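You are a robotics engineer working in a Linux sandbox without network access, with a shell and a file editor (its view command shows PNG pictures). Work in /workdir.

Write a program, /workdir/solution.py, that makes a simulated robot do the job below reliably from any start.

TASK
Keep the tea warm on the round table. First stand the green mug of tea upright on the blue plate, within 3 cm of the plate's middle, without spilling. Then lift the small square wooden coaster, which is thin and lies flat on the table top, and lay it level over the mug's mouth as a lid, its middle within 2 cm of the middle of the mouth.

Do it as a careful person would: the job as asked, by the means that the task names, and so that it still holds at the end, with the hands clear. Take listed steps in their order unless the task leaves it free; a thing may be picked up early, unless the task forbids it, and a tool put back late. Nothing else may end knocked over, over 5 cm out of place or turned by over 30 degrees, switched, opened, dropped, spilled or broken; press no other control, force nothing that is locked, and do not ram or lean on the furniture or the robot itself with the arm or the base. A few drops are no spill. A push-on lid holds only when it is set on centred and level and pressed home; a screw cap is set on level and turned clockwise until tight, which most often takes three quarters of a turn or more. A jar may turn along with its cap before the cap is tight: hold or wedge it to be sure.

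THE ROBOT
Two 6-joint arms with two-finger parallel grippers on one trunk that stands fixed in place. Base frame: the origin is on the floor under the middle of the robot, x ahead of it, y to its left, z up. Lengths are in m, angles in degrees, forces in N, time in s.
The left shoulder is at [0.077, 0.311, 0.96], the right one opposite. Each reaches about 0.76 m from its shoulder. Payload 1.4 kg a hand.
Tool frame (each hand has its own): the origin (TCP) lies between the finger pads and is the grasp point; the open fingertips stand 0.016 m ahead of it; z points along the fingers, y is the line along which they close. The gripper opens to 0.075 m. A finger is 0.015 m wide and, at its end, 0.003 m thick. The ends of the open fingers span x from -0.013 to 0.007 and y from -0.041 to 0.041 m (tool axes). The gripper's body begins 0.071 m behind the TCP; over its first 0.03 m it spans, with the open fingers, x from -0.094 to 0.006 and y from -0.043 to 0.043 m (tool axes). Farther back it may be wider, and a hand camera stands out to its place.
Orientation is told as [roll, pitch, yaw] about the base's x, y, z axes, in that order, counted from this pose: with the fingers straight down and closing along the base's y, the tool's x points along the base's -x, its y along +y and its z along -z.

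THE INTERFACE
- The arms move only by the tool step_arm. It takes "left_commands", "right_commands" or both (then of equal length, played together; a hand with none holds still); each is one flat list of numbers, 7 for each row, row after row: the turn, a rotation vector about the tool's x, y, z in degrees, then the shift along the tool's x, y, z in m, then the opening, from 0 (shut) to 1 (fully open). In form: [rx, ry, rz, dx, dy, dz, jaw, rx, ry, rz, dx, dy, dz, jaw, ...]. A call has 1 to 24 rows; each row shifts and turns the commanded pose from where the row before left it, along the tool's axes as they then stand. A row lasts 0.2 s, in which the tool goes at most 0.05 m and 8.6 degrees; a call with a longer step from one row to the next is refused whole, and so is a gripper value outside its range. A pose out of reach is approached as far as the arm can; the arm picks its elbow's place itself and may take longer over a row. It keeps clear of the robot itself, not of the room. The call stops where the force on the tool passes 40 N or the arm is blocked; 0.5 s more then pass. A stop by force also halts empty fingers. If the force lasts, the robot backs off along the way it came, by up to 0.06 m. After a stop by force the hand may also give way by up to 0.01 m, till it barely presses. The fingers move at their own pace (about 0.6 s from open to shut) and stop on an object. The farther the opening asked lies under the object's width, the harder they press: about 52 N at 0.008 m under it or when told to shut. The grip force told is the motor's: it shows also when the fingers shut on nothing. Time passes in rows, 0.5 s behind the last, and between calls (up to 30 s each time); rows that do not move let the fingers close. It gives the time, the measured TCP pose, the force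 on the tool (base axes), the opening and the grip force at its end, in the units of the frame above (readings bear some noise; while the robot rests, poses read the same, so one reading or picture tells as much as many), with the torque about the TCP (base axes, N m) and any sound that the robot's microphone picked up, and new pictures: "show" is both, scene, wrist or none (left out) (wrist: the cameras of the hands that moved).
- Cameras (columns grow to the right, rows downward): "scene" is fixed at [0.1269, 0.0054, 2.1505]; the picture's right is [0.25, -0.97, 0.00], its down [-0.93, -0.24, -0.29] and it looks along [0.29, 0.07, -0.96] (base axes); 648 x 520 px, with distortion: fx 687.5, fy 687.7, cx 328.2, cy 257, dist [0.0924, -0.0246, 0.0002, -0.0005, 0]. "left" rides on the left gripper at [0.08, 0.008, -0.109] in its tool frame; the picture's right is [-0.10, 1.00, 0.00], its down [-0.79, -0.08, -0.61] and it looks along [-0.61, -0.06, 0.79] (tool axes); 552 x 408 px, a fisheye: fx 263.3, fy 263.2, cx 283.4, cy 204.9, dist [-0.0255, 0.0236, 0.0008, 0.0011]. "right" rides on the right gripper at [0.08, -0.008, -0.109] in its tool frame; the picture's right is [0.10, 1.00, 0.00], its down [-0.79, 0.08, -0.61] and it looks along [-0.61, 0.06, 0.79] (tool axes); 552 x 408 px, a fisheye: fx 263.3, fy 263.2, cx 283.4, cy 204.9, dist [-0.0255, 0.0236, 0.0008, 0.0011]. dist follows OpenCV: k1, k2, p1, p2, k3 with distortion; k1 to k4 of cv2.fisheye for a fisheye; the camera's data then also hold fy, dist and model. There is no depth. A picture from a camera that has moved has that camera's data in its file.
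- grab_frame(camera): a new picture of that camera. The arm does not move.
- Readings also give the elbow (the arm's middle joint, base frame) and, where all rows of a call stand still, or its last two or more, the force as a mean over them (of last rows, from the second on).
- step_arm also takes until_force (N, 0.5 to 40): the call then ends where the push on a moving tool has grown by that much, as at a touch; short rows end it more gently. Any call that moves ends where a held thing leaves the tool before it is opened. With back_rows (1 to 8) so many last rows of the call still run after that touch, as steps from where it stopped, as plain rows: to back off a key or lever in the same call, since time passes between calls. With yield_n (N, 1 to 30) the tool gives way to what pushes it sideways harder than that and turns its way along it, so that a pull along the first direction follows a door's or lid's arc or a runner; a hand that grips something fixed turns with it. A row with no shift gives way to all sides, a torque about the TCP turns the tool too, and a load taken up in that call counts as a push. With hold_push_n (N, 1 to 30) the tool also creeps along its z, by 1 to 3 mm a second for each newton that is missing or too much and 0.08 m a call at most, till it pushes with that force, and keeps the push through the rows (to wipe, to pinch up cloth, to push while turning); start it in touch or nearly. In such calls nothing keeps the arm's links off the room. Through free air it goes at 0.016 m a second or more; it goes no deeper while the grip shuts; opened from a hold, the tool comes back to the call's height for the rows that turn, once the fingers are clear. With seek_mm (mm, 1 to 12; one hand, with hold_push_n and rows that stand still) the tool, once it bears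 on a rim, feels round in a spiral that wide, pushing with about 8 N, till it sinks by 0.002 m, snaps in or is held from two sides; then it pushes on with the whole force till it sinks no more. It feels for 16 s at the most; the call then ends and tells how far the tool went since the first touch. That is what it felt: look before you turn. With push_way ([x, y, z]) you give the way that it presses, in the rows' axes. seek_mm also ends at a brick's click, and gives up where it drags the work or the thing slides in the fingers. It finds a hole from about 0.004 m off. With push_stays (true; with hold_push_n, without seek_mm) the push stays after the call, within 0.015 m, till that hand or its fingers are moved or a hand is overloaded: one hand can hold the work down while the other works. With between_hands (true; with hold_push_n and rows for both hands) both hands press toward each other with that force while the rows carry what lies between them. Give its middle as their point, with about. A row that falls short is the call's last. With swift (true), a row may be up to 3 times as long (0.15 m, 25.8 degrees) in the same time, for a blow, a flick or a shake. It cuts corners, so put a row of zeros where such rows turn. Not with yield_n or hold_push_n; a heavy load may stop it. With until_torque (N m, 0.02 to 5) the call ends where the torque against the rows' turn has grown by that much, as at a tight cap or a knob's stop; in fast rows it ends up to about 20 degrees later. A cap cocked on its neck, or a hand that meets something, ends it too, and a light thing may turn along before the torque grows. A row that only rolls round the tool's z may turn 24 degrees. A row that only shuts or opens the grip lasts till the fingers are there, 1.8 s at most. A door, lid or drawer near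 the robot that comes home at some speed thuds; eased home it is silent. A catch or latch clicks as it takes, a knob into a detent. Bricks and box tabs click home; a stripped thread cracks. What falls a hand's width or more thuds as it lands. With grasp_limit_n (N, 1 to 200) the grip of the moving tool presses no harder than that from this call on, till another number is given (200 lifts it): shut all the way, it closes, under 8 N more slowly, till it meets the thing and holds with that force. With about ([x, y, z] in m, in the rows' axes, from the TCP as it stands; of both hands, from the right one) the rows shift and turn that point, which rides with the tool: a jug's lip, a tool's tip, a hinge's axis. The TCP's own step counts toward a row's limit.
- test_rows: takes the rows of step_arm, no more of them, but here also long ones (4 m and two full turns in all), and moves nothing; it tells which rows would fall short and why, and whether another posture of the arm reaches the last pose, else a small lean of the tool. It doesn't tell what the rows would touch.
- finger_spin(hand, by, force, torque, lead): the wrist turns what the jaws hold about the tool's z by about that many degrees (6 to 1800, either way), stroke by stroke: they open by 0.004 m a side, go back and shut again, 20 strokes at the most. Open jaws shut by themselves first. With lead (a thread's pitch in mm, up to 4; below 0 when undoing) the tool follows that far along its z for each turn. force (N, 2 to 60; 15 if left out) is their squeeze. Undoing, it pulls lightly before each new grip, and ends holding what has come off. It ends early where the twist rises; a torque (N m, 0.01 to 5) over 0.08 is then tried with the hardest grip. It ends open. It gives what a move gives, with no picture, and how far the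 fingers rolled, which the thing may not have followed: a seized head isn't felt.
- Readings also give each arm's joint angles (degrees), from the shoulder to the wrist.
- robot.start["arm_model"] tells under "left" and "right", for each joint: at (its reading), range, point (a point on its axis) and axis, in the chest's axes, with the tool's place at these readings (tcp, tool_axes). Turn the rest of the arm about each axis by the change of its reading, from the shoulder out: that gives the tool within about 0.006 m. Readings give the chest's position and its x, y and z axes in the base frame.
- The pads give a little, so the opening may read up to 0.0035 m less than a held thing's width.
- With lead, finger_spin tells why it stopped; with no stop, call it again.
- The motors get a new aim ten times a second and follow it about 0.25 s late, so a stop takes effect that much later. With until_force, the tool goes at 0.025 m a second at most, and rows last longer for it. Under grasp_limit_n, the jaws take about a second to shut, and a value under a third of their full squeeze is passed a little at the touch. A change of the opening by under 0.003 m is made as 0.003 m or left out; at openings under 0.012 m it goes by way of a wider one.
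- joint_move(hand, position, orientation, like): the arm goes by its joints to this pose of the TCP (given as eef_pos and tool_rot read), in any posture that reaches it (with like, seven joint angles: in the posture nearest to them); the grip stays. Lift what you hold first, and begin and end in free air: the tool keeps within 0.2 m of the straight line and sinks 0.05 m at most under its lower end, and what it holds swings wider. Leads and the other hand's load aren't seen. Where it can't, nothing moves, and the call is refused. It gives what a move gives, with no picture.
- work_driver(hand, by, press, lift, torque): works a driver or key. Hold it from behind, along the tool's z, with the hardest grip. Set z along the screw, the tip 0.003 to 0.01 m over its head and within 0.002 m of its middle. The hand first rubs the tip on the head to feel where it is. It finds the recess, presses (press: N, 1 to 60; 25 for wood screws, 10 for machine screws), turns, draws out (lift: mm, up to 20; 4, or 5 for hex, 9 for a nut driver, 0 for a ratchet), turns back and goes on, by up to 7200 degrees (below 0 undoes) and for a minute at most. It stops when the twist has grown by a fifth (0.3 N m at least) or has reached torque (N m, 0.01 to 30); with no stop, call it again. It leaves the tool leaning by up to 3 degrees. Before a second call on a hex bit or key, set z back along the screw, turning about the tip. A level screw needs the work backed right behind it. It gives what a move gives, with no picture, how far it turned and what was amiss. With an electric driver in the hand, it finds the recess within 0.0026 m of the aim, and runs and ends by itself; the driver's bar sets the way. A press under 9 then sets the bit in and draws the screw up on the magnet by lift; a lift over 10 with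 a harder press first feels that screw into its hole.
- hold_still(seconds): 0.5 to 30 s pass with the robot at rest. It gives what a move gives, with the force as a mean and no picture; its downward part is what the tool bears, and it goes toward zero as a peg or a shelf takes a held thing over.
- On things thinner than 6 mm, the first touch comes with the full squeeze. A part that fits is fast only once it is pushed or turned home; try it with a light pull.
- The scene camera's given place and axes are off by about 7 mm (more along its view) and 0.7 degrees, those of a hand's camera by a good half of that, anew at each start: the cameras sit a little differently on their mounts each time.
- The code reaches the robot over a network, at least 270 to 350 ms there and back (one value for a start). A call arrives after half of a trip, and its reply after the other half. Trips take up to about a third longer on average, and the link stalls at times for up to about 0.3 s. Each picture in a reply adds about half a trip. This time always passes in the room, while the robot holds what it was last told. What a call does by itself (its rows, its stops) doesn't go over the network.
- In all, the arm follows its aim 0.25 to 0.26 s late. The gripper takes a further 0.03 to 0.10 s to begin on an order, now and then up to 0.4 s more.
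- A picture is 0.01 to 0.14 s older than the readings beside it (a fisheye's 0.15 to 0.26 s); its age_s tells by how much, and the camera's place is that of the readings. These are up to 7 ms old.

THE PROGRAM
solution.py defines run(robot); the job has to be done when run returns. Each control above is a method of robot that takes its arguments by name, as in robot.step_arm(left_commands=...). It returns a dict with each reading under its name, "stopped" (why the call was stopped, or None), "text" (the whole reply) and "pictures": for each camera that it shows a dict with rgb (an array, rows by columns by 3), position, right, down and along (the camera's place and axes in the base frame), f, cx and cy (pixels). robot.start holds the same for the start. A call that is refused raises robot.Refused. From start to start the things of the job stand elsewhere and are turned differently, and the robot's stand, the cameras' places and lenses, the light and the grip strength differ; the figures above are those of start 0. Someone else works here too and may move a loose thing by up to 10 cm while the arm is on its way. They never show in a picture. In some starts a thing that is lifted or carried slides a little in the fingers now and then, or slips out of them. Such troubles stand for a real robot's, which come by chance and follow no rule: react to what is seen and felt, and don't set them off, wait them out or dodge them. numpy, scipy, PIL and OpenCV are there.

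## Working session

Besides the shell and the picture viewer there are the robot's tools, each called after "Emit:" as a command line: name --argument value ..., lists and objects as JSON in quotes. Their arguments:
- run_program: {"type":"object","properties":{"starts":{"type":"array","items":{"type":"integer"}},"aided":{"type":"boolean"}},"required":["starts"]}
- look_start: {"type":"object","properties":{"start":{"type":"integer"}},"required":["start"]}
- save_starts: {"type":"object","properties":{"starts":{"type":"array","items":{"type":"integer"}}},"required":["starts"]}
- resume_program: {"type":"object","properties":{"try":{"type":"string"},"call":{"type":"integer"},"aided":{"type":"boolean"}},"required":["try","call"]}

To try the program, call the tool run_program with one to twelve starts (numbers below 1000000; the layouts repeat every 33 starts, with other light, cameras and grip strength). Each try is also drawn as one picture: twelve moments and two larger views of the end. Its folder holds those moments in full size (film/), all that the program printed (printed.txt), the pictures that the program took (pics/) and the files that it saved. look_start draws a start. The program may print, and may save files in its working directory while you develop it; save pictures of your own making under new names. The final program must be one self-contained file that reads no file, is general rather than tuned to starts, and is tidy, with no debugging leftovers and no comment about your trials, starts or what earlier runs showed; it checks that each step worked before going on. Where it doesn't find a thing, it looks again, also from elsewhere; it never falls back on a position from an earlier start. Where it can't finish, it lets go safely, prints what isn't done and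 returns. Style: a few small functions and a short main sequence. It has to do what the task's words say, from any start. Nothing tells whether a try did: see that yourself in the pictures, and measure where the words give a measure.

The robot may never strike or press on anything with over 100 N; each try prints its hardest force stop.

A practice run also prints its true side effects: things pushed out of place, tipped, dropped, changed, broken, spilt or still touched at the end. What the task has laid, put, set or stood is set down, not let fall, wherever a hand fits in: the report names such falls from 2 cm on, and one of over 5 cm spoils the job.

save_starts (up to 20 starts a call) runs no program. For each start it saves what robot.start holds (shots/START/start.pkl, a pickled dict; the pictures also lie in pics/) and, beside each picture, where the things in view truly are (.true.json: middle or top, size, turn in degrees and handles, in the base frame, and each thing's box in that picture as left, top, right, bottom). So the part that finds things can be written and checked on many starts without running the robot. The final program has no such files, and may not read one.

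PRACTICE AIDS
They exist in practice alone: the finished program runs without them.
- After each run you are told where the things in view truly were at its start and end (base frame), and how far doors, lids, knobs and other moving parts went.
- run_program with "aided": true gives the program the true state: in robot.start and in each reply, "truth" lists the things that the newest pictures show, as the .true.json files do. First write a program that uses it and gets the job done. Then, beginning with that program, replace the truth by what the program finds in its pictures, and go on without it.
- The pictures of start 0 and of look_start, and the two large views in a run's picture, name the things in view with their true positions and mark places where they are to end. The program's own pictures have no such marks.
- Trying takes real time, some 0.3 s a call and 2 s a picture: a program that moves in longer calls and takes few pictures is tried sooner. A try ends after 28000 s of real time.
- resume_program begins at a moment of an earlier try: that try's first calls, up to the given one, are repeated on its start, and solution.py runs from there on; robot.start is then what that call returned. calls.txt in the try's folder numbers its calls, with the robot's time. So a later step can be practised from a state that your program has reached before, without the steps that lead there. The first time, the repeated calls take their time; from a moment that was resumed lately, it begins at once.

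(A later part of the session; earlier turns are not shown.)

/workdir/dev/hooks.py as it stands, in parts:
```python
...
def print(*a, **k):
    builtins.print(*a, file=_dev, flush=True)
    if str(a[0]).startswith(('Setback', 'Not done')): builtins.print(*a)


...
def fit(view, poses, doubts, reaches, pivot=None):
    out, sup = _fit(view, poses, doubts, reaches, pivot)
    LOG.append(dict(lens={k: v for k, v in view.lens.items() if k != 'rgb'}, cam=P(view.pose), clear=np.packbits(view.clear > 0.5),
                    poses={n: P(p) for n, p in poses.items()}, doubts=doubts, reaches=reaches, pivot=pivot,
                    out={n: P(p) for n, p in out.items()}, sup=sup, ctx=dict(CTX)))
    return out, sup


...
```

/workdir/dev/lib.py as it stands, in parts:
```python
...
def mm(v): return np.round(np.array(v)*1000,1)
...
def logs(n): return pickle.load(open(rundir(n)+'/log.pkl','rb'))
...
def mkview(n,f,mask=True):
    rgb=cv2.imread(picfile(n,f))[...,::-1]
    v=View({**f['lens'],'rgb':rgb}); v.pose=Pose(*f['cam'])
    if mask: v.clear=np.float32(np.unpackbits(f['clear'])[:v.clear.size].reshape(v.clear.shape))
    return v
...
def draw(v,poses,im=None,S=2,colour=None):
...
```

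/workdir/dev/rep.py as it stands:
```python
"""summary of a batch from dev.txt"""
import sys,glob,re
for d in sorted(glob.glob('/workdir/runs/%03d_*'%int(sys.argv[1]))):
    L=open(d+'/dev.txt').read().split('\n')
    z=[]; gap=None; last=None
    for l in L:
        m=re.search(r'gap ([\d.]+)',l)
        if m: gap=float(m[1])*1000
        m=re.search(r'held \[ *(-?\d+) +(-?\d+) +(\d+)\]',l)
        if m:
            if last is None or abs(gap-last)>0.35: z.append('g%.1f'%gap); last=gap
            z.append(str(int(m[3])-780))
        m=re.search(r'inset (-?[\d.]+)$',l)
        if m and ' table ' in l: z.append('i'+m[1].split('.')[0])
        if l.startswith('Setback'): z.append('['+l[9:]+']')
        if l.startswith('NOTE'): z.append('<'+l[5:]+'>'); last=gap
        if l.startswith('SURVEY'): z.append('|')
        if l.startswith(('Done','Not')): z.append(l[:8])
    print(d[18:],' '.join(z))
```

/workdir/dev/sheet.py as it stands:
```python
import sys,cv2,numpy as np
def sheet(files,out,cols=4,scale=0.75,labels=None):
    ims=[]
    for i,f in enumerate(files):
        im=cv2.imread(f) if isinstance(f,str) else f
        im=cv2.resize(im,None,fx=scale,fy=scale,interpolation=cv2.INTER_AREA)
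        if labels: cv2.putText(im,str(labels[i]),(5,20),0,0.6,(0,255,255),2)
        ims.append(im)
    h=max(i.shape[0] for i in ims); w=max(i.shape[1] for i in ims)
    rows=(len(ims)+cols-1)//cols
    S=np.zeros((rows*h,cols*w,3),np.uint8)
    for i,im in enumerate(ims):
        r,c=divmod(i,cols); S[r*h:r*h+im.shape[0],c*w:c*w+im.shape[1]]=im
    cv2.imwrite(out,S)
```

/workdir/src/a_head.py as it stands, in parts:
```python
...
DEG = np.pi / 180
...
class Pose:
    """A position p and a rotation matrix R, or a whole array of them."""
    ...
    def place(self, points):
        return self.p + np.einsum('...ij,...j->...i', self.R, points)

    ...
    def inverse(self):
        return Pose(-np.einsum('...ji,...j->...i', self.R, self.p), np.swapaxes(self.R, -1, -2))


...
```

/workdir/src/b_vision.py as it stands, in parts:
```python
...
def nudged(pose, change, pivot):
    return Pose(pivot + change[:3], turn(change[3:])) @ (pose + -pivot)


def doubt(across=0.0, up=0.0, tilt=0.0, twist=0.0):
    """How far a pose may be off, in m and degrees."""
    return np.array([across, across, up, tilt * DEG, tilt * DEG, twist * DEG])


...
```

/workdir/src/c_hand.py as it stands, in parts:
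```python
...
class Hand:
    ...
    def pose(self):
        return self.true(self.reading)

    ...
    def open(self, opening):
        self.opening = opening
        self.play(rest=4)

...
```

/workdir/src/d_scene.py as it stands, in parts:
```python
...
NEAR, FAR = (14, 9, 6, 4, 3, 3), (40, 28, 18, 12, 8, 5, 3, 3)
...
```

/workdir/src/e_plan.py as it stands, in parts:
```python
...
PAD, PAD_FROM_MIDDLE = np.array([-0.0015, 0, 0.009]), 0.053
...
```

```bash
cd /workdir && cat > dev/t32.py <<'EOF'
import sys; sys.path.insert(0,'/workdir/dev')
from lib import *
n='24_31'; L=logs(n); ims=[]; labs=[]
for want in (56,58,61,63,65):
    fs=[f for f in L if int(f['lens']['file'][:3])==want]
    g=[f for f in fs if list(f['doubts'])==['mug']][0]
    v=mkview(n,g); mug=Pose(*g['poses']['mug']); mount=Pose(*g['ctx']['mount'])
    tool=v.pose@mount.inverse()
    best=None
    for a in (-24,-16,-8,0,8,16,24):
        guess=nudged(mug,np.r_[0,0,0,tool.R[:,1]*a*DEG],tool.place(PAD))
        out=[]
        for reaches in (NEAR,FAR):
            t=time.time()
            p,s=fit(v,{'mug':guess},{'mug':doubt(0.005,0.005,4)},reaches)
            out.append('%s %s %d/%d (%.2fs)'%(mm(p['mug'].p),p['mug'].R[:2,2]/DEG,*s['mug'],time.time()-t))
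            if best is None or s['mug'][0]>best[0]: best=s['mug'][0],p
        print(want,a,' | '.join(out))
    ims.append(draw(v,best[1])[::-1,::-1].copy()); labs.append(str(want))
sheet(ims,'/workdir/dev/a.png',3,0.5,labs)
EOF
python3 dev/t32.py
```

```text
56 -24 [613.7  77.1 811.4] [-16.9 -17.9] 15/114 (0.01s) | [607.1  75.8 805.5] [-17.3 -17.4] 38/118 (0.02s)
56 -16 [602.1  70.9 806.9] [-11.6 -11.8] 39/110 (0.01s) | [601.4  70.3 807.2] [-11.  -11.9] 35/112 (0.02s)
56 -8 [591.5  59.8 811.7] [-2.2 -1.9] 63/77 (0.01s) | [591.4  59.8 811.8] [-2. -2.] 64/77 (0.01s)
56 0 [589.6  58.3 812.1] [ 0.1 -0.7] 58/69 (0.01s) | [589.7  58.3 812.1] [ 0.1 -0.7] 57/68 (0.01s)
56 8 [587.7  57.4 810.3] [6.  0.9] 53/70 (0.01s) | [587.7  57.4 810.3] [6.  0.9] 53/70 (0.01s)
56 16 [574.2  43.7 820.4] [11.  10.1] 24/65 (0.01s) | [574.3  43.9 820.2] [11. 10.] 23/65 (0.01s)
56 24 [566.3  36.4 823.2] [16.9 15.6] 17/64 (0.01s) | [566.4  36.7 823.1] [16.8 15.3] 19/64 (0.01s)
58 -24 [703.9 -43.1 794.9] [-8.2 -8.1] 77/105 (0.01s) | [704.  -43.  794.9] [-8.2 -8.1] 77/105 (0.02s)
58 -16 [703.5 -43.5 794.8] [-7.9 -7.8] 80/105 (0.01s) | [703.5 -43.5 794.8] [-7.9 -7.8] 80/105 (0.02s)
58 -8 [701.  -45.2 795.5] [-5.4 -6.5] 62/76 (0.01s) | [701.  -45.2 795.5] [-5.4 -6.5] 62/76 (0.01s)
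58 0 [693.1 -51.9 798.9] [ 0.7 -1.6] 39/70 (0.01s) | [693.1 -51.9 799. ] [ 0.6 -1.6] 39/70 (0.01s)
58 8 [688.9 -54.6 792.5] [12.   6.7] 34/69 (0.01s) | [688.9 -54.5 792.5] [12.   6.6] 34/69 (0.01s)
58 16 [673.3 -67.3 805.7] [15.2  9.6] 20/66 (0.01s) | [673.4 -67.2 805.7] [15.2  9.5] 20/66 (0.01s)
58 24 [664.7 -74.2 808.7] [20.9 14.1] 19/63 (0.01s) | [665.3 -73.6 808.7] [20.8 14. ] 19/63 (0.01s)
61 -24 [729.7 -35.9 795.6] [-11.3  -9.6] 56/108 (0.01s) | [714.7 -38.5 795.2] [-10.6  -8.9] 76/106 (0.02s)
61 -16 [714.2 -39.1 795. ] [-10.3  -8.6] 78/106 (0.01s) | [714.2 -39.1 795. ] [-10.3  -8.6] 78/106 (0.02s)
61 -8 [713.8 -39.5 794.9] [-10.1  -8.3] 79/106 (0.01s) | [713.8 -39.6 794.9] [-10.1  -8.2] 79/106 (0.02s)
61 0 [703.9 -47.2 798.6] [-2.  -2.7] 39/69 (0.01s) | [703.8 -47.3 798.6] [-1.9 -2.6] 38/69 (0.01s)
61 8 [702.2 -48.2 793.6] [5.8 3. ] 35/69 (0.01s) | [702.1 -48.2 793.4] [6.1 3.2] 34/69 (0.01s)
61 16 [686.8 -60.3 803.2] [11.   6.7] 22/66 (0.01s) | [694.5 -53.8 790.7] [15.7 10. ] 31/68 (0.01s)
61 24 [678.4 -66.8 805. ] [17.2 11.5] 19/66 (0.01s) | [678.4 -66.8 805. ] [17.2 11.5] 19/66 (0.01s)
63 -24 [739.9 -32.1 797.9] [-13.7 -10.1] 53/108 (0.01s) | [739.9 -32.1 797.9] [-13.7 -10.1] 54/108 (0.02s)
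63 -16 [723.6 -36.2 795.8] [-12.4  -8.5] 81/106 (0.01s) | [723.6 -36.2 795.8] [-12.4  -8.5] 81/106 (0.02s)
63 -8 [723.3 -36.5 795.7] [-12.2  -8.3] 79/105 (0.01s) | [723.2 -36.5 795.7] [-12.2  -8.3] 79/105 (0.02s)
63 0 [716.5 -41.  798. ] [-6.5 -5.4] 49/77 (0.01s) | [716.7 -40.9 797.9] [-6.6 -5.5] 49/77 (0.01s)
63 8 [712.6 -44.3 793.6] [3.2 2.3] 38/69 (0.01s) | [712.6 -44.3 793.5] [3.2 2.3] 37/69 (0.02s)
63 16 [697.2 -56.4 802.5] [7.7 6.1] 24/66 (0.01s) | [704.9 -50.2 791.1] [12.5  9.3] 28/68 (0.02s)
63 24 [688.7 -62.8 803.7] [14.2 10.8] 19/66 (0.01s) | [688.7 -62.8 803.8] [14.2 10.8] 19/66 (0.01s)
65 -24 [751.2 -24.4 801.8] [-15.8 -13.4] 34/107 (0.01s) | [741.8 -23.5 795.4] [-26.4 -20.3] 48/118 (0.02s)
65 -16 [729.7 -33.6 796.8] [-14.2  -9. ] 77/106 (0.01s) | [729.7 -33.6 796.8] [-14.1  -9. ] 77/106 (0.02s)
65 -8 [729.3 -34.1 796.6] [-13.9  -8.8] 79/106 (0.01s) | [729.3 -34.1 796.7] [-13.9  -8.8] 79/106 (0.02s)
65 0 [726.  -36.2 797.4] [-10.9  -7.5] 58/76 (0.01s) | [726.  -36.2 797.4] [-10.9  -7.4] 58/76 (0.01s)
65 8 [719.8 -41.7 796.2] [-2.4  0.1] 40/69 (0.01s) | [719.8 -41.6 796.2] [-2.4  0.1] 40/69 (0.01s)
65 16 [715.1 -48.1 790.9] [10.   2.5] 37/71 (0.01s) | [715.1 -48.2 790.9] [10.   2.6] 37/72 (0.01s)
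65 24 [697.3 -58.2 802.7] [10.7  8.5] 19/66 (0.01s) | [697.4 -58.2 802.6] [10.7  8.6] 19/66 (0.01s)
```

View /workdir/dev/a.png

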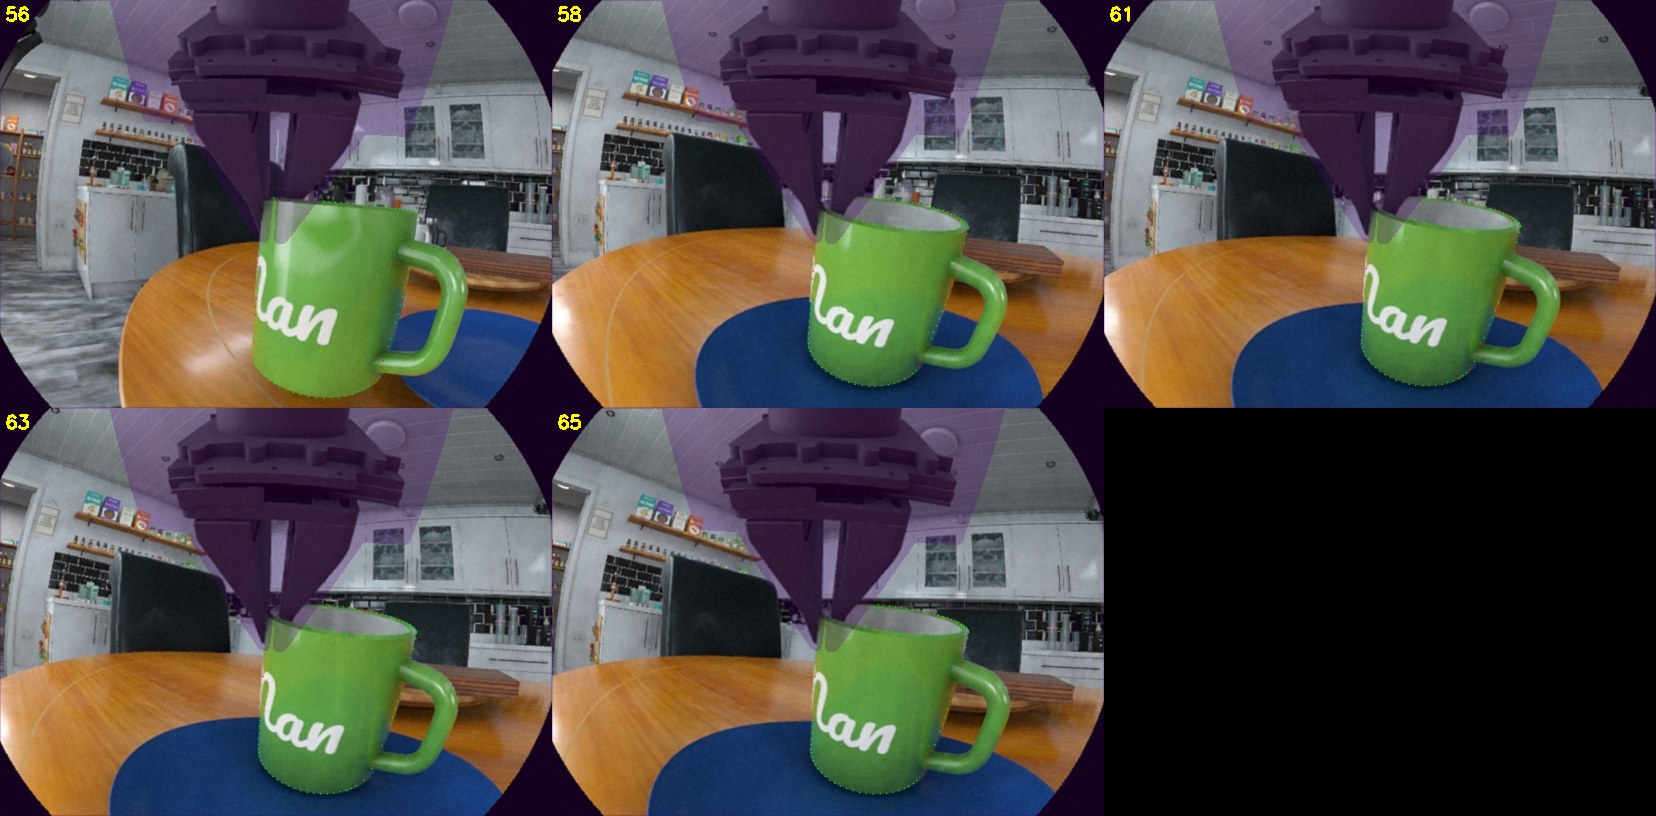

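```bash
cd /workdir && cat > dev/t33.py <<'EOF'
import sys; sys.path.insert(0,'/workdir/dev')
from lib import *
tot=0
for d in sorted(glob.glob('/workdir/runs/02[1-4]_*')):
    n='%d_%s'%(int(d[14:17]),d.split('start')[1])
    if not os.path.exists(d+'/log.pkl'): continue
    L=logs(n); seen=set()
    for g in L:
        if list(g['doubts'])!=['mug'] or g['ctx'].get('held')!='mug' or g['lens']['file'] in seen: continue
        seen.add(g['lens']['file']); tot+=1
        v=mkview(n,g); mug=Pose(*g['poses']['mug']); mount=Pose(*g['ctx']['mount'])
        tool=v.pose@mount.inverse(); res=[]
        for a in (0,-15,15):
            guess=nudged(mug,np.r_[0,0,0,tool.R[:,1]*a*DEG],tool.place(PAD))
            p,s=max((fit(v,{'mug':guess},{'mug':doubt(0.005,0.005,4)},r) for r in (NEAR,FAR)),key=lambda r:r[1]['mug'])
            res.append((s['mug'][0]*(1.25 if a==0 else 1),a,p['mug'],s['mug']))
        b=max(res,key=lambda r:r[0])
        if b[1]!=0 or b[3][0]<0.6*b[3][1]:
            print(n,g['lens']['file'],'gap %.4f'%g['ctx']['gap'],' | '.join('%d %s %s %d/%d'%(a,mm(p.p),p.R[:2,2]/DEG,*s) for _,a,p,s in (res[0],b)))
print(tot)
EOF
python3 dev/t33.py
```

```text
24_31 058_right gap 0.0058 0 [693.1 -51.9 798.9] [ 0.7 -1.6] 39/70 | -15 [703.5 -43.6 794.8] [-7.9 -7.7] 81/105
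24_31 061_right gap 0.0058 0 [703.9 -47.2 798.6] [-2.  -2.7] 39/69 | -15 [714.1 -39.2 795. ] [-10.3  -8.5] 78/106
24_31 063_right gap 0.0058 0 [716.7 -40.9 797.9] [-6.6 -5.5] 49/77 | -15 [723.5 -36.2 795.8] [-12.4  -8.5] 82/106
24_31 065_right gap 0.0058 0 [726.  -36.2 797.4] [-10.9  -7.5] 58/76 | -15 [729.6 -33.7 796.8] [-14.1  -9. ] 77/106
24_31 248_right gap 0.0037 0 [672.2 -49.9 792.6] [-1.  -1.2] 70/107 | -15 [675.9 -48.2 790.6] [-4.7 -2.6] 91/109
405
```

```bash
cd /workdir && python3 - <<'EOF'
import glob,re,collections
H=collections.defaultdict(list)
for d in sorted(glob.glob('runs/0[12]*_*/dev.txt')):
    for l in open(d):
        if l.startswith('SURVEY'):
            for k,a,b in re.findall(r' ([a-z])(\d+)/(\d+)',l):
                if int(b): H[k].append((round(int(a)/int(b),2),d[5:16],a+'/'+b))
for k,v in H.items():
    v.sort(); print(k,len(v),collections.Counter(round(x[0],1) for x in v))
    print([x for x in v if 0.25<x[0]<0.66 and x[1]!='024_start31'][:60])
EOF
```

```text
t 106 Counter({0.6: 38, 0.9: 24, 0.7: 22, 0.8: 15, 1.0: 5, 0.0: 1, 0.5: 1})
[(0.54, '019_start18', '116/213'), (0.55, '019_start18', '117/212'), (0.55, '019_start18', '117/213'), (0.55, '019_start18', '117/213'), (0.55, '019_start18', '118/214'), (0.55, '019_start18', '118/214'), (0.56, '019_start18', '118/212'), (0.56, '019_start18', '118/212'), (0.56, '019_start18', '148/264'), (0.56, '019_start18', '148/264'), (0.57, '019_start18', '150/264'), (0.57, '019_start18', '151/264'), (0.58, '019_start18', '149/259'), (0.58, '019_start18', '151/259'), (0.58, '019_start18', '153/264'), (0.58, '019_start18', '153/264'), (0.58, '019_start18', '154/264'), (0.58, '019_start18', '154/264'), (0.61, '019_start18', '185/303'), (0.61, '019_start18', '185/303'), (0.61, '019_start18', '186/303'), (0.62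, '019_start18', '188/303'), (0.62, '019_start18', '188/303'), (0.62, '019_start18', '188/304'), (0.62, '019_start18', '189/304'), (0.62, '019_start18', '190/304'), (0.62, '019_start18', '191/306'), (0.62, '019_start18', '191/306'), (0.62, '023_start25', '159/255'), (0.62, '024_start25', '159/256'), (0.62, '024_start25', '160/256'), (0.62, '024_start29', '154/250'), (0.63, '023_start2/', '161/254'), (0.63, '023_start2/', '161/254'), (0.63, '023_start25', '160/255'), (0.64, '023_start27', '164/257'), (0.64, '023_start27', '164/257'), (0.65, '024_start9/', '177/271')]
p 341 Counter({1.0: 231, 0.9: 42, 0.8: 25, 0.7: 20, 0.6: 17, 1.1: 5, 0.0: 1})
[(0.63, '021_start12', '57/90'), (0.63, '021_start12', '57/90'), (0.63, '021_start12', '57/91'), (0.64, '021_start12', '58/90'), (0.64, '021_start12', '58/90'), (0.64, '021_start12', '58/90'), (0.64, '021_start12', '58/90'), (0.64, '021_start12', '58/90'), (0.64, '021_start12', '58/90'), (0.64, '021_start12', '58/91'), (0.64, '021_start12', '58/91'), (0.65, '021_start12', '59/91'), (0.65, '021_start12', '59/91'), (0.65, '021_start12', '59/91'), (0.65, '021_start12', '59/91'), (0.65, '021_start12', '59/91')]
m 493 Counter({0.9: 166, 1.0: 138, 0.8: 73, 0.7: 67, 0.0: 14, 0.5: 13, 0.6: 10, 0.2: 6, 1.1: 4, 0.4: 2})
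[(0.38, '023_start32', '15/39'), (0.38, '023_start32', '15/39'), (0.46, '024_start23', '17/37'), (0.48, '021_start24', '15/31'), (0.48, '021_start24', '15/31'), (0.49, '024_start23', '18/37'), (0.5, '024_start29', '17/34'), (0.51, '023_start23', '19/37'), (0.51, '023_start23', '19/37'), (0.52, '023_start32', '13/25'), (0.52, '023_start32', '13/25'), (0.52, '023_start32', '13/25'), (0.52, '023_start32', '13/25'), (0.53, '023_start21', '19/36'), (0.53, '023_start21', '19/36'), (0.57, '023_start0/', '21/37'), (0.58, '023_start2/', '22/38'), (0.59, '023_start0/', '22/37'), (0.6, '021_start20', '15/25'), (0.6, '021_start20', '15/25'), (0.61, '023_start2/', '23/38'), (0.62, '021_start20', '15/24'), (0.63, '023_start1/', '22/35'), (0.64, '021_start31', '23/36'), (0.64, '021_start31', '23/36')]
c 305 Counter({0.9: 167, 0.8: 61, 1.0: 32, 0.4: 28, 0.7: 5, 0.1: 3, 1.1: 3, 0.0: 2, 0.2: 1, 0.5: 1, 1.2: 1, 2.0: 1})
[(0.4, '019_start18', '21/52'), (0.4, '019_start18', '21/52'), (0.42, '019_start18', '22/52'), (0.42, '019_start18', '22/52'), (0.42, '019_start18', '22/52'), (0.42, '019_start18', '22/52'), (0.42, '019_start18', '22/52'), (0.42, '019_start18', '22/52'), (0.42, '019_start18', '22/52'), (0.42, '019_start18', '22/52'), (0.42, '019_start18', '22/52'), (0.42, '019_start18', '22/52'), (0.43, '019_start18', '22/51'), (0.43, '019_start18', '22/51')]
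```

```bash
cd /workdir && python3 dev/rep.py 24 | cut -c1-420; grep -n "" runs/024_start19/dev.txt | cut -c1-250 | awk '/NOTE dip/{f=1} f{print; n++} n>44{exit}'
```

```text
start17 | <dip 58 gap 0.0070> 11 17 5 12 22 3 | <lean [550  77 780] [0. 0.] 104/133 109/134 96/134 19/131 true tilt 0> <dip 46 gap 0.0074> 21 27 23 10 | <press dip 56> i102 i39 i24 i23 i20 | g4.4 58 152 119 131 116 110 99 | Done: th
start19 | <dip 36 gap 0.0093> 11 2 3 4 3 3 2 3 5 6 8 14 8 32 18 9 | <press dip 60> i86 i37 i32 i30 i28 i24 | g4.6 56 140 125 110 100 | Done: th
start23 | <dip 37 gap 0.0079> 5 9 32 18 20 9 | <press dip 60> i41 i31 i26 | g4.7 61 135 126 109 98 | Done: th
start25 | <dip 36 gap 0.0087> 3 15 4 11 14 32 19 9 | <press dip 60> i69 i34 i31 i27 | g4.6 59 142 125 113 99 | Done: th
start29 | <dip 58 gap 0.0076> 6 20 9 5 15 11 27 21 3 | <lean [575  52 780] [0. 0.] 100/133 104/131 90/128 14/125 true tilt 0> <dip 53 gap 0.0063> 22 31 20 11 13 10 | <press dip 54> i81 i35 i30 i28 | g4.6 57 142 128 109 100 | Done: th
start30 | <dip 45 gap 0.0076> 9 11 6 7 13 29 26 19 10 | [the right hand doesn't see the coaster where it was] | <press dip 60> i142 i129 | <press dip 60> i83 i35 i30 i30 i28 | g4.6 59 146 125 110 100 | Done: th
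start31 | <dip 56 gap 0.0077> 10 7 13 12 11 20 3 | <lean [570  71 780] [0. 0.] 79/114 82/114 72/114 24/117 true tilt 0> <dip 37 gap 0.0070> 17 26 32 g5.8 19 19 18 17 | <lean [727 -27 787] [-6.2 -4.6] 79/99 78/97 30/89 22/43 true tilt 5> <dip 28 gap 0.0082> 34 20 9 8 9 9 [the right hand stays 47 mm off its goal] | [stopped in row 3 (right hand): the arm was blocked; the commanded pose is now the measured one] | g7.3 2
start9 | <dip 51 gap 0.0073> 11 11 6 7 14 12 13 5 | <dip 27 gap 0.0079> g7.2 4 10 31 15 19 9 | <press dip 60> i42 i31 i30 i29 i28 | g4.5 57 140 123 106 98 | Done: th
28:NOTE dip 36 gap 0.0093
29: 28 t49 r move_mug/drive/drive [482 228 871] miss [-6 -4 -4] F [6.4, 8.7, -4.2] gap 0.0093 trim [0. 0. 0. 0. 0. 0.]  q [ 50.3  71.3 -63.2 120.9   8.1  -2.6]
30:   look 029_right plate err [  3  -7 -12] [-1.7 -2.1  0.5] chg [-2  1  1] miss [-8 -3 -6] [-0.9  1.1 -0.2] t18/32 p0/0 c0/0|t18/33 p0/0 c0/0|m51/68|m51/68 held [505 207 791] tilt [2.8 0.9] grip [ 64 -33  45] 
31: 30 t52 r move/drive/drive [486 230 860] miss [-3 -2 -9] F [5.9, 6.6, -1.4] gap 0.0093 trim [-0.1  2.5 -3.   2.6  0.1 -0.1]  q [ 50.2  71.5 -60.3 117.2   7.3  -3.6]
32:   look 031_right plate err [  3  -7 -12] [-1.7 -2.4  0.4] chg [-1  0  0] miss [ -4  -2 -10] [-0.9  0.8 -0.1] t22/36 p0/0 c0/0|t21/35 p0/0 c0/0|m50/68|m50/68 held [513 208 782] tilt [0.8 1. ] grip [ 64 -33  45] 
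33: 32 t54 r move/drive/drive [486 230 861] miss [-3 -3 -9] F [7.3, 10.3, -2.7] gap 0.0091 trim [-0.1  2.5 -3.   2.7 -0.  -0.2]  q [ 50.1  72.2 -62.1 118.4   7.7  -3.6]
34:   look 033_right plate err [  2  -6 -12] [-1.6 -2.4  0.4] chg [-1  0  0] miss [-4 -2 -9] [-0.9  1.  -0. ] t22/37 p0/0 c0/0|t22/37 p0/0 c0/0|m51/68|m51/68 held [513 209 783] tilt [1.1 1. ] grip [ 64 -33  45] 
35: 34 t57 r move/drive/drive [485 230 863] miss [-3 -2 -6] F [8.2, 10.6, -3.1] gap 0.0091 trim [-0.1  2.4 -3.   2.4 -0.1 -0.2]  q [ 50.1  71.9 -61.8 118.1   7.5  -3.7]
36:   look 035_right plate err [  2  -6 -12] [-1.6 -2.3  0.3] chg [ 0  0 -1] miss [-3 -2 -8] [-0.9  0.8 -0.1] t21/35 p0/0 c0/0|t20/35 p0/0 c0/0|m52/68|m52/68 held [513 209 784] tilt [0.9 0.8] grip [ 64 -33  45] 
37: 36 t60 r move/drive/drive [485 230 860] miss [ -4  -2 -10] F [-4.9, -5.6, -4.6] gap 0.0091 trim [-0.1  2.5 -3.   2.4 -0.1 -0.3]  q [ 50.2  72.4 -62.1 118.3   7.5  -3.7]
38:   look 037_right plate err [  2  -7 -12] [-1.7 -2.3  0.3] chg [0 0 1] miss [-3 -2 -9] [-1.  1. -0.] t21/36 p0/0 c0/0|t22/36 p0/0 c0/0|m51/68|m51/68 held [513 209 783] tilt [0.9 0.8] grip [ 64 -33  46] 
39: 38 t62 r move/drive/drive [486 230 860] miss [-3 -2 -9] F [-8.5, -8.8, -3.6] gap 0.0091 trim [-0.2  2.4 -3.   2.3 -0.1 -0.4]  q [ 50.2  73.9 -65.4 120.3   7.5  -3.7]
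40:   look 039_right plate err [  2  -6 -12] [-1.6 -2.4  0.4] chg [0 0 0] miss [-3 -2 -9] [-1.1  1.  -0.1] t21/36 p0/0 c0/0|t21/36 p0/0 c0/0|m51/68|m52/68 held [513 209 783] tilt [1.1 1.1] grip [ 64 -33  46] 
41: 40 t65 r move_mug/drive/drive [498 208 861] miss [-1  2 -8] F [12.6, 14.1, -4.0] gap 0.0091 trim [-0.2  2.1 -2.8  1.8 -0.1 -0.4]  q [ 48.2  65.8 -49.2 111.4   7.1  -3.4]
42:   look 041_right plate err [  0  -6 -12] [-1.9 -2.2  0.2] chg [-2  1 -1] miss [ -3   2 -10] [-0.9  0.7  0.3] t30/40 p0/0 c0/0|t30/40 p0/0 c0/0|m51/68|m50/68 held [523 185 782] tilt [0.7 1.2] grip [ 64 -33  46] 
43: 42 t68 r move/drive/drive [497 206 860] miss [ -1   0 -10] F [-5.0, -4.5, -6.7] gap 0.0091 trim [-0.2  1.4 -2.   1.5 -0.3 -0.4]  q [ 48.   65.3 -47.9 110.7   7.1  -3.4]
44:   look 043_right plate err [  0  -6 -11] [-2.3 -2.2  0.2] chg [0 0 1] miss [-1  0 -9] [-1.3  0.8  0.1] t32/41 p0/0 c0/0|t31/42 p0/0 c0/0|m50/67|m50/67 held [524 183 783] tilt [0.4 1.3] grip [ 64 -33  46] 
45: 44 t70 r move/drive/drive [498 204 862] miss [-1 -1 -7] F [14.1, 15.9, -5.6] gap 0.0091 trim [-0.3  0.7 -1.3  0.9 -0.3 -0.3]  q [ 47.8  64.4 -46.5 109.8   7.2  -3. ]
46:   look 045_right plate err [  0  -6 -11] [-2.8 -2.2  0.2] chg [0 0 1] miss [-2 -2 -7] [-1.5  0.7 -0.3] t34/41 p0/0 c0/0|t32/42 p0/0 c0/0|m52/67|m52/67 held [524 180 785] tilt [0.6 1.4] grip [ 64 -33  46] 
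47: 46 t73 r move/drive/drive [498 204 864] miss [-1 -2 -6] F [8.7, 10.7, -5.4] gap 0.0091 trim [-0.3  0.4 -1.1  0.6 -0.2 -0.3]  q [ 47.7  64.3 -46.3 109.7   7.3  -2.8]
48:   look 047_right plate err [  0  -6 -11] [-2.9 -2.2  0.3] chg [0 0 0] miss [-1 -1 -6] [-1.3  0.6 -0.2] t32/40 p0/0 c0/0|t31/40 p0/0 c0/0|m48/67|m48/67 held [524 181 786] tilt [0.6 1.2] grip [ 64 -33  46] 
49: 48 t76 r move/drive/drive [499 205 866] miss [-1 -1 -4] F [-1.3, -1.6, -6.2] gap 0.0091 trim [-0.4  0.1 -0.7  0.1  0.  -0.3]  q [ 47.6  63.9 -45.5 108.6   7.8  -2.8]
50:   look 049_right plate err [  0  -5 -11] [-3.1 -2.2  0.3] chg [0 0 0] miss [-1  0 -4] [-0.6  0.2  0.1] t33/41 p0/0 c0/0|t32/40 p0/0 c0/0|m52/68|m54/68 held [526 183 788] tilt [0.7 0.7] grip [ 64 -33  46] 
51: 50 t79 r move_mug/drive/drive [517 156 870] miss [ 0 -4  0] F [12.4, 10.8, -5.3] gap 0.0091 trim [-0.4 -0.  -0.6 -0.1  0.  -0.3]  q [ 43.8  54.8 -28.7 100.2   6.5  -2. ]
52:   look 051_right plate err [ 2 -5 -8] [-3.5 -0.6  0.8] chg [2 0 3] miss [ 2 -3  2] [-0.6  1.7  0.4] t45/47 p0/0 c0/0|t47/48 p0/0 c0/0|m57/68|m55/68 held [542 133 794] tilt [2.2 0.8] grip [ 64 -33  46] 
53: 52 t82 r move_mug/drive/drive [535 114 870] miss [ 2 -1  0] F [11.0, 9.8, -7.5] gap 0.0091 trim [-0.2  0.2 -1.1  0.  -0.  -0.2]  q [ 40.6  49.5 -17.3  92.5   3.7  -1.1]
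54:   look 053_right plate err [  4  -7 -11] [-2.4  1.1  1.5] chg [ 2 -2 -3] miss [ 3 -3 -3] [0.8 1.9 0.4] t87/91 p20/20 c0/0|t86/92 p21/21 c0/0|m60/67|m60/67 held [559  88 788] tilt [ 2.  -1.3] grip [ 64 -33  46] 
55: 54 t84 r move_mug/drive/drive [553  70 890] miss [2 0 1] F [9.6, 8.3, -4.9] gap 0.0091 trim [-0.2  0.1 -0.8 -0.2  0.  -0.2]  q [ 37.7  44.2 -12.8  93.    0.2  -1.3]
56:   look 055_right plate err [  4  -6 -10] [-2.2  1.3  1.6] chg [0 1 0] miss [1 1 0] [ 0.1  0.2 -0.2] t106/108 p17/17 c0/0|t106/108 p17/17 c0/0|m61/68|m60/68 held [574  42 812] tilt [-0.2 -0. ] grip [ 64 -33  45] 
57: 56 t89 r move_mug/drive/drive [608 -68 873] miss [ 1  0 -2] F [-2.2, -1.4, -2.8] gap 0.0091 trim [-0.2  0.  -0.6 -0.3  0.1 -0.2]  q [23.8 40.9 -3.6 88.1 -0.5  0.1]
58:   look 057_right plate err [ 3 -5 -8] [-1.9  1.4  1.7] chg [-1  2  2] miss [0 1 0] [0.2 0.5 0.2] t79/102 p40/40 c0/0|t79/103 p40/40 c0/0|m63/68|m63/68 held [620 -99 798] tilt [-0.1 -0.8] grip [ 64 -33  45] 
59: 58 t92 r move/drive/drive [608 -65 866] miss [0 1 3] F [-0.5, 0.5, -1.9] gap 0.0091 trim [-0.1 -0.1 -0.4 -0.5  0.  -0.2]  q [23.8 41.8 -2.7 86.1 -0.3  0. ]
60: 59 t93 r move/drive/drive [608 -65 865] miss [0 1 1] F [-6.9, -3.2, 2.3] gap 0.0091 trim [-0.1 -0.1 -0.4 -0.5  0.  -0.2]  q [23.8 41.9 -2.5 85.7 -0.2  0.2]
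61:   look 060_right plate err [ 4 -5 -6] [-1.9  1.2  1.5] chg [1 0 2] miss [1 1 3] [ 0.4 -0.4 -0. ] t73/96 p40/40 c0/0|t73/96 p40/40 c0/0|m63/68|m63/68 held [621 -97 789] tilt [-0.6 -1.1] grip [ 64 -33  45] 
62: 61 t96 r set_down/let_go/relax [608 -63 867] miss [-1  2  0] F [-0.1, -0.8, -0.4] gap 0.0091 trim [0. 0. 0. 0. 0. 0.]  q [24.  41.9 -2.6 85.8 -0.2  0.2]
63: 62 t98 r set_down/let_go/open [608 -64 867] miss [0 2 0] F [0.7, 0.2, 0.2] gap 0.0403 trim [0. 0. 0. 0. 0. 0.]  q [24.  41.9 -2.5 85.6 -0.2  0.2]
64: 63 t100 r move/drive/drive [582 -76 928] miss [-1  1  5] F [3.9, 0.8, 0.7] gap 0.0403 trim [0. 0. 0. 0. 0. 0.]  q [23.9 30.6  1.9 91.9 -0.2  0.2]
65: 64 t104 r travel/drive/drive [ 328 -431 1031] miss [-2 -1  1] F [1.6, 2.1, 0.5] gap 0.0403 trim [0. 0. 0. 0. 0. 0.]  q [-34.6  -8.8  11.6 155.2  26.8 -47.4]
66:SURVEY {'table': ([965, -76, 780], 0), 'plate': ([621, -101, 780], 0), 'mug': ([623, -97, 786], -123), 'coaster': ([569, -287, 780], 2)} inset 140 m26/32 p82/82 m26/32 c45/49
67:TRUTH {'green mug': ([0.61, -0.109, 0.832], -125.0, 0), 'waffle plate': ([0.616, -0.098, 0.786], -97.0, None), 'wooden coaster': ([0.565, -0.284, 0.783], -87.0, 0)}
68: 66 t109 r travel/drive/drive [ 546 -282  910] miss [-1  1  4] F [-3.0, -0.5, -0.7] gap 0.0000 trim [0. 0. 0. 0. 0. 0.]  q [  2.3  28.7  -4.2 124.1   0.1   3.9]
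69:   look 067_right coaster err [ 3 -3 -3] [-0.4  1.4  1.5] chg [-1  2  4] miss [-2  3  7] [1.7 0.1 0.5] t162/209 p74/74 m90/110 c76/80|t162/209 p74/74 m90/110 c76/80  
70: 68 t113 r move/drive/drive [ 565 -282  830] miss [-2  1  1] F [-2.3, -0.6, 1.2] gap 0.0000 trim [0. 0. 0. 0. 0. 0.]  q [  2.6  38.9  -0.9 110.7  -1.7   3.9]
71:   look 069_right coaster err [ 3 -4 -2] [-0.5  1.9  1.4] chg [ 0 -1  1] miss [-2  0  1] [ 0.1  0.6 -0.3] t117/143 p57/60 m64/77 c75/78|t119/143 p57/60 m64/77 c75/78  
72: 70 t116 r move/drive/drive [ 574 -283  804] miss [0 1 0] F [-0.6, -1.2, 0.7] gap 0.0000 trim [-0.1  0.1 -0.1 -0.  -0.  -0.1]  q [  2.6  43.   -0.9 106.   -1.6   3.5]
```

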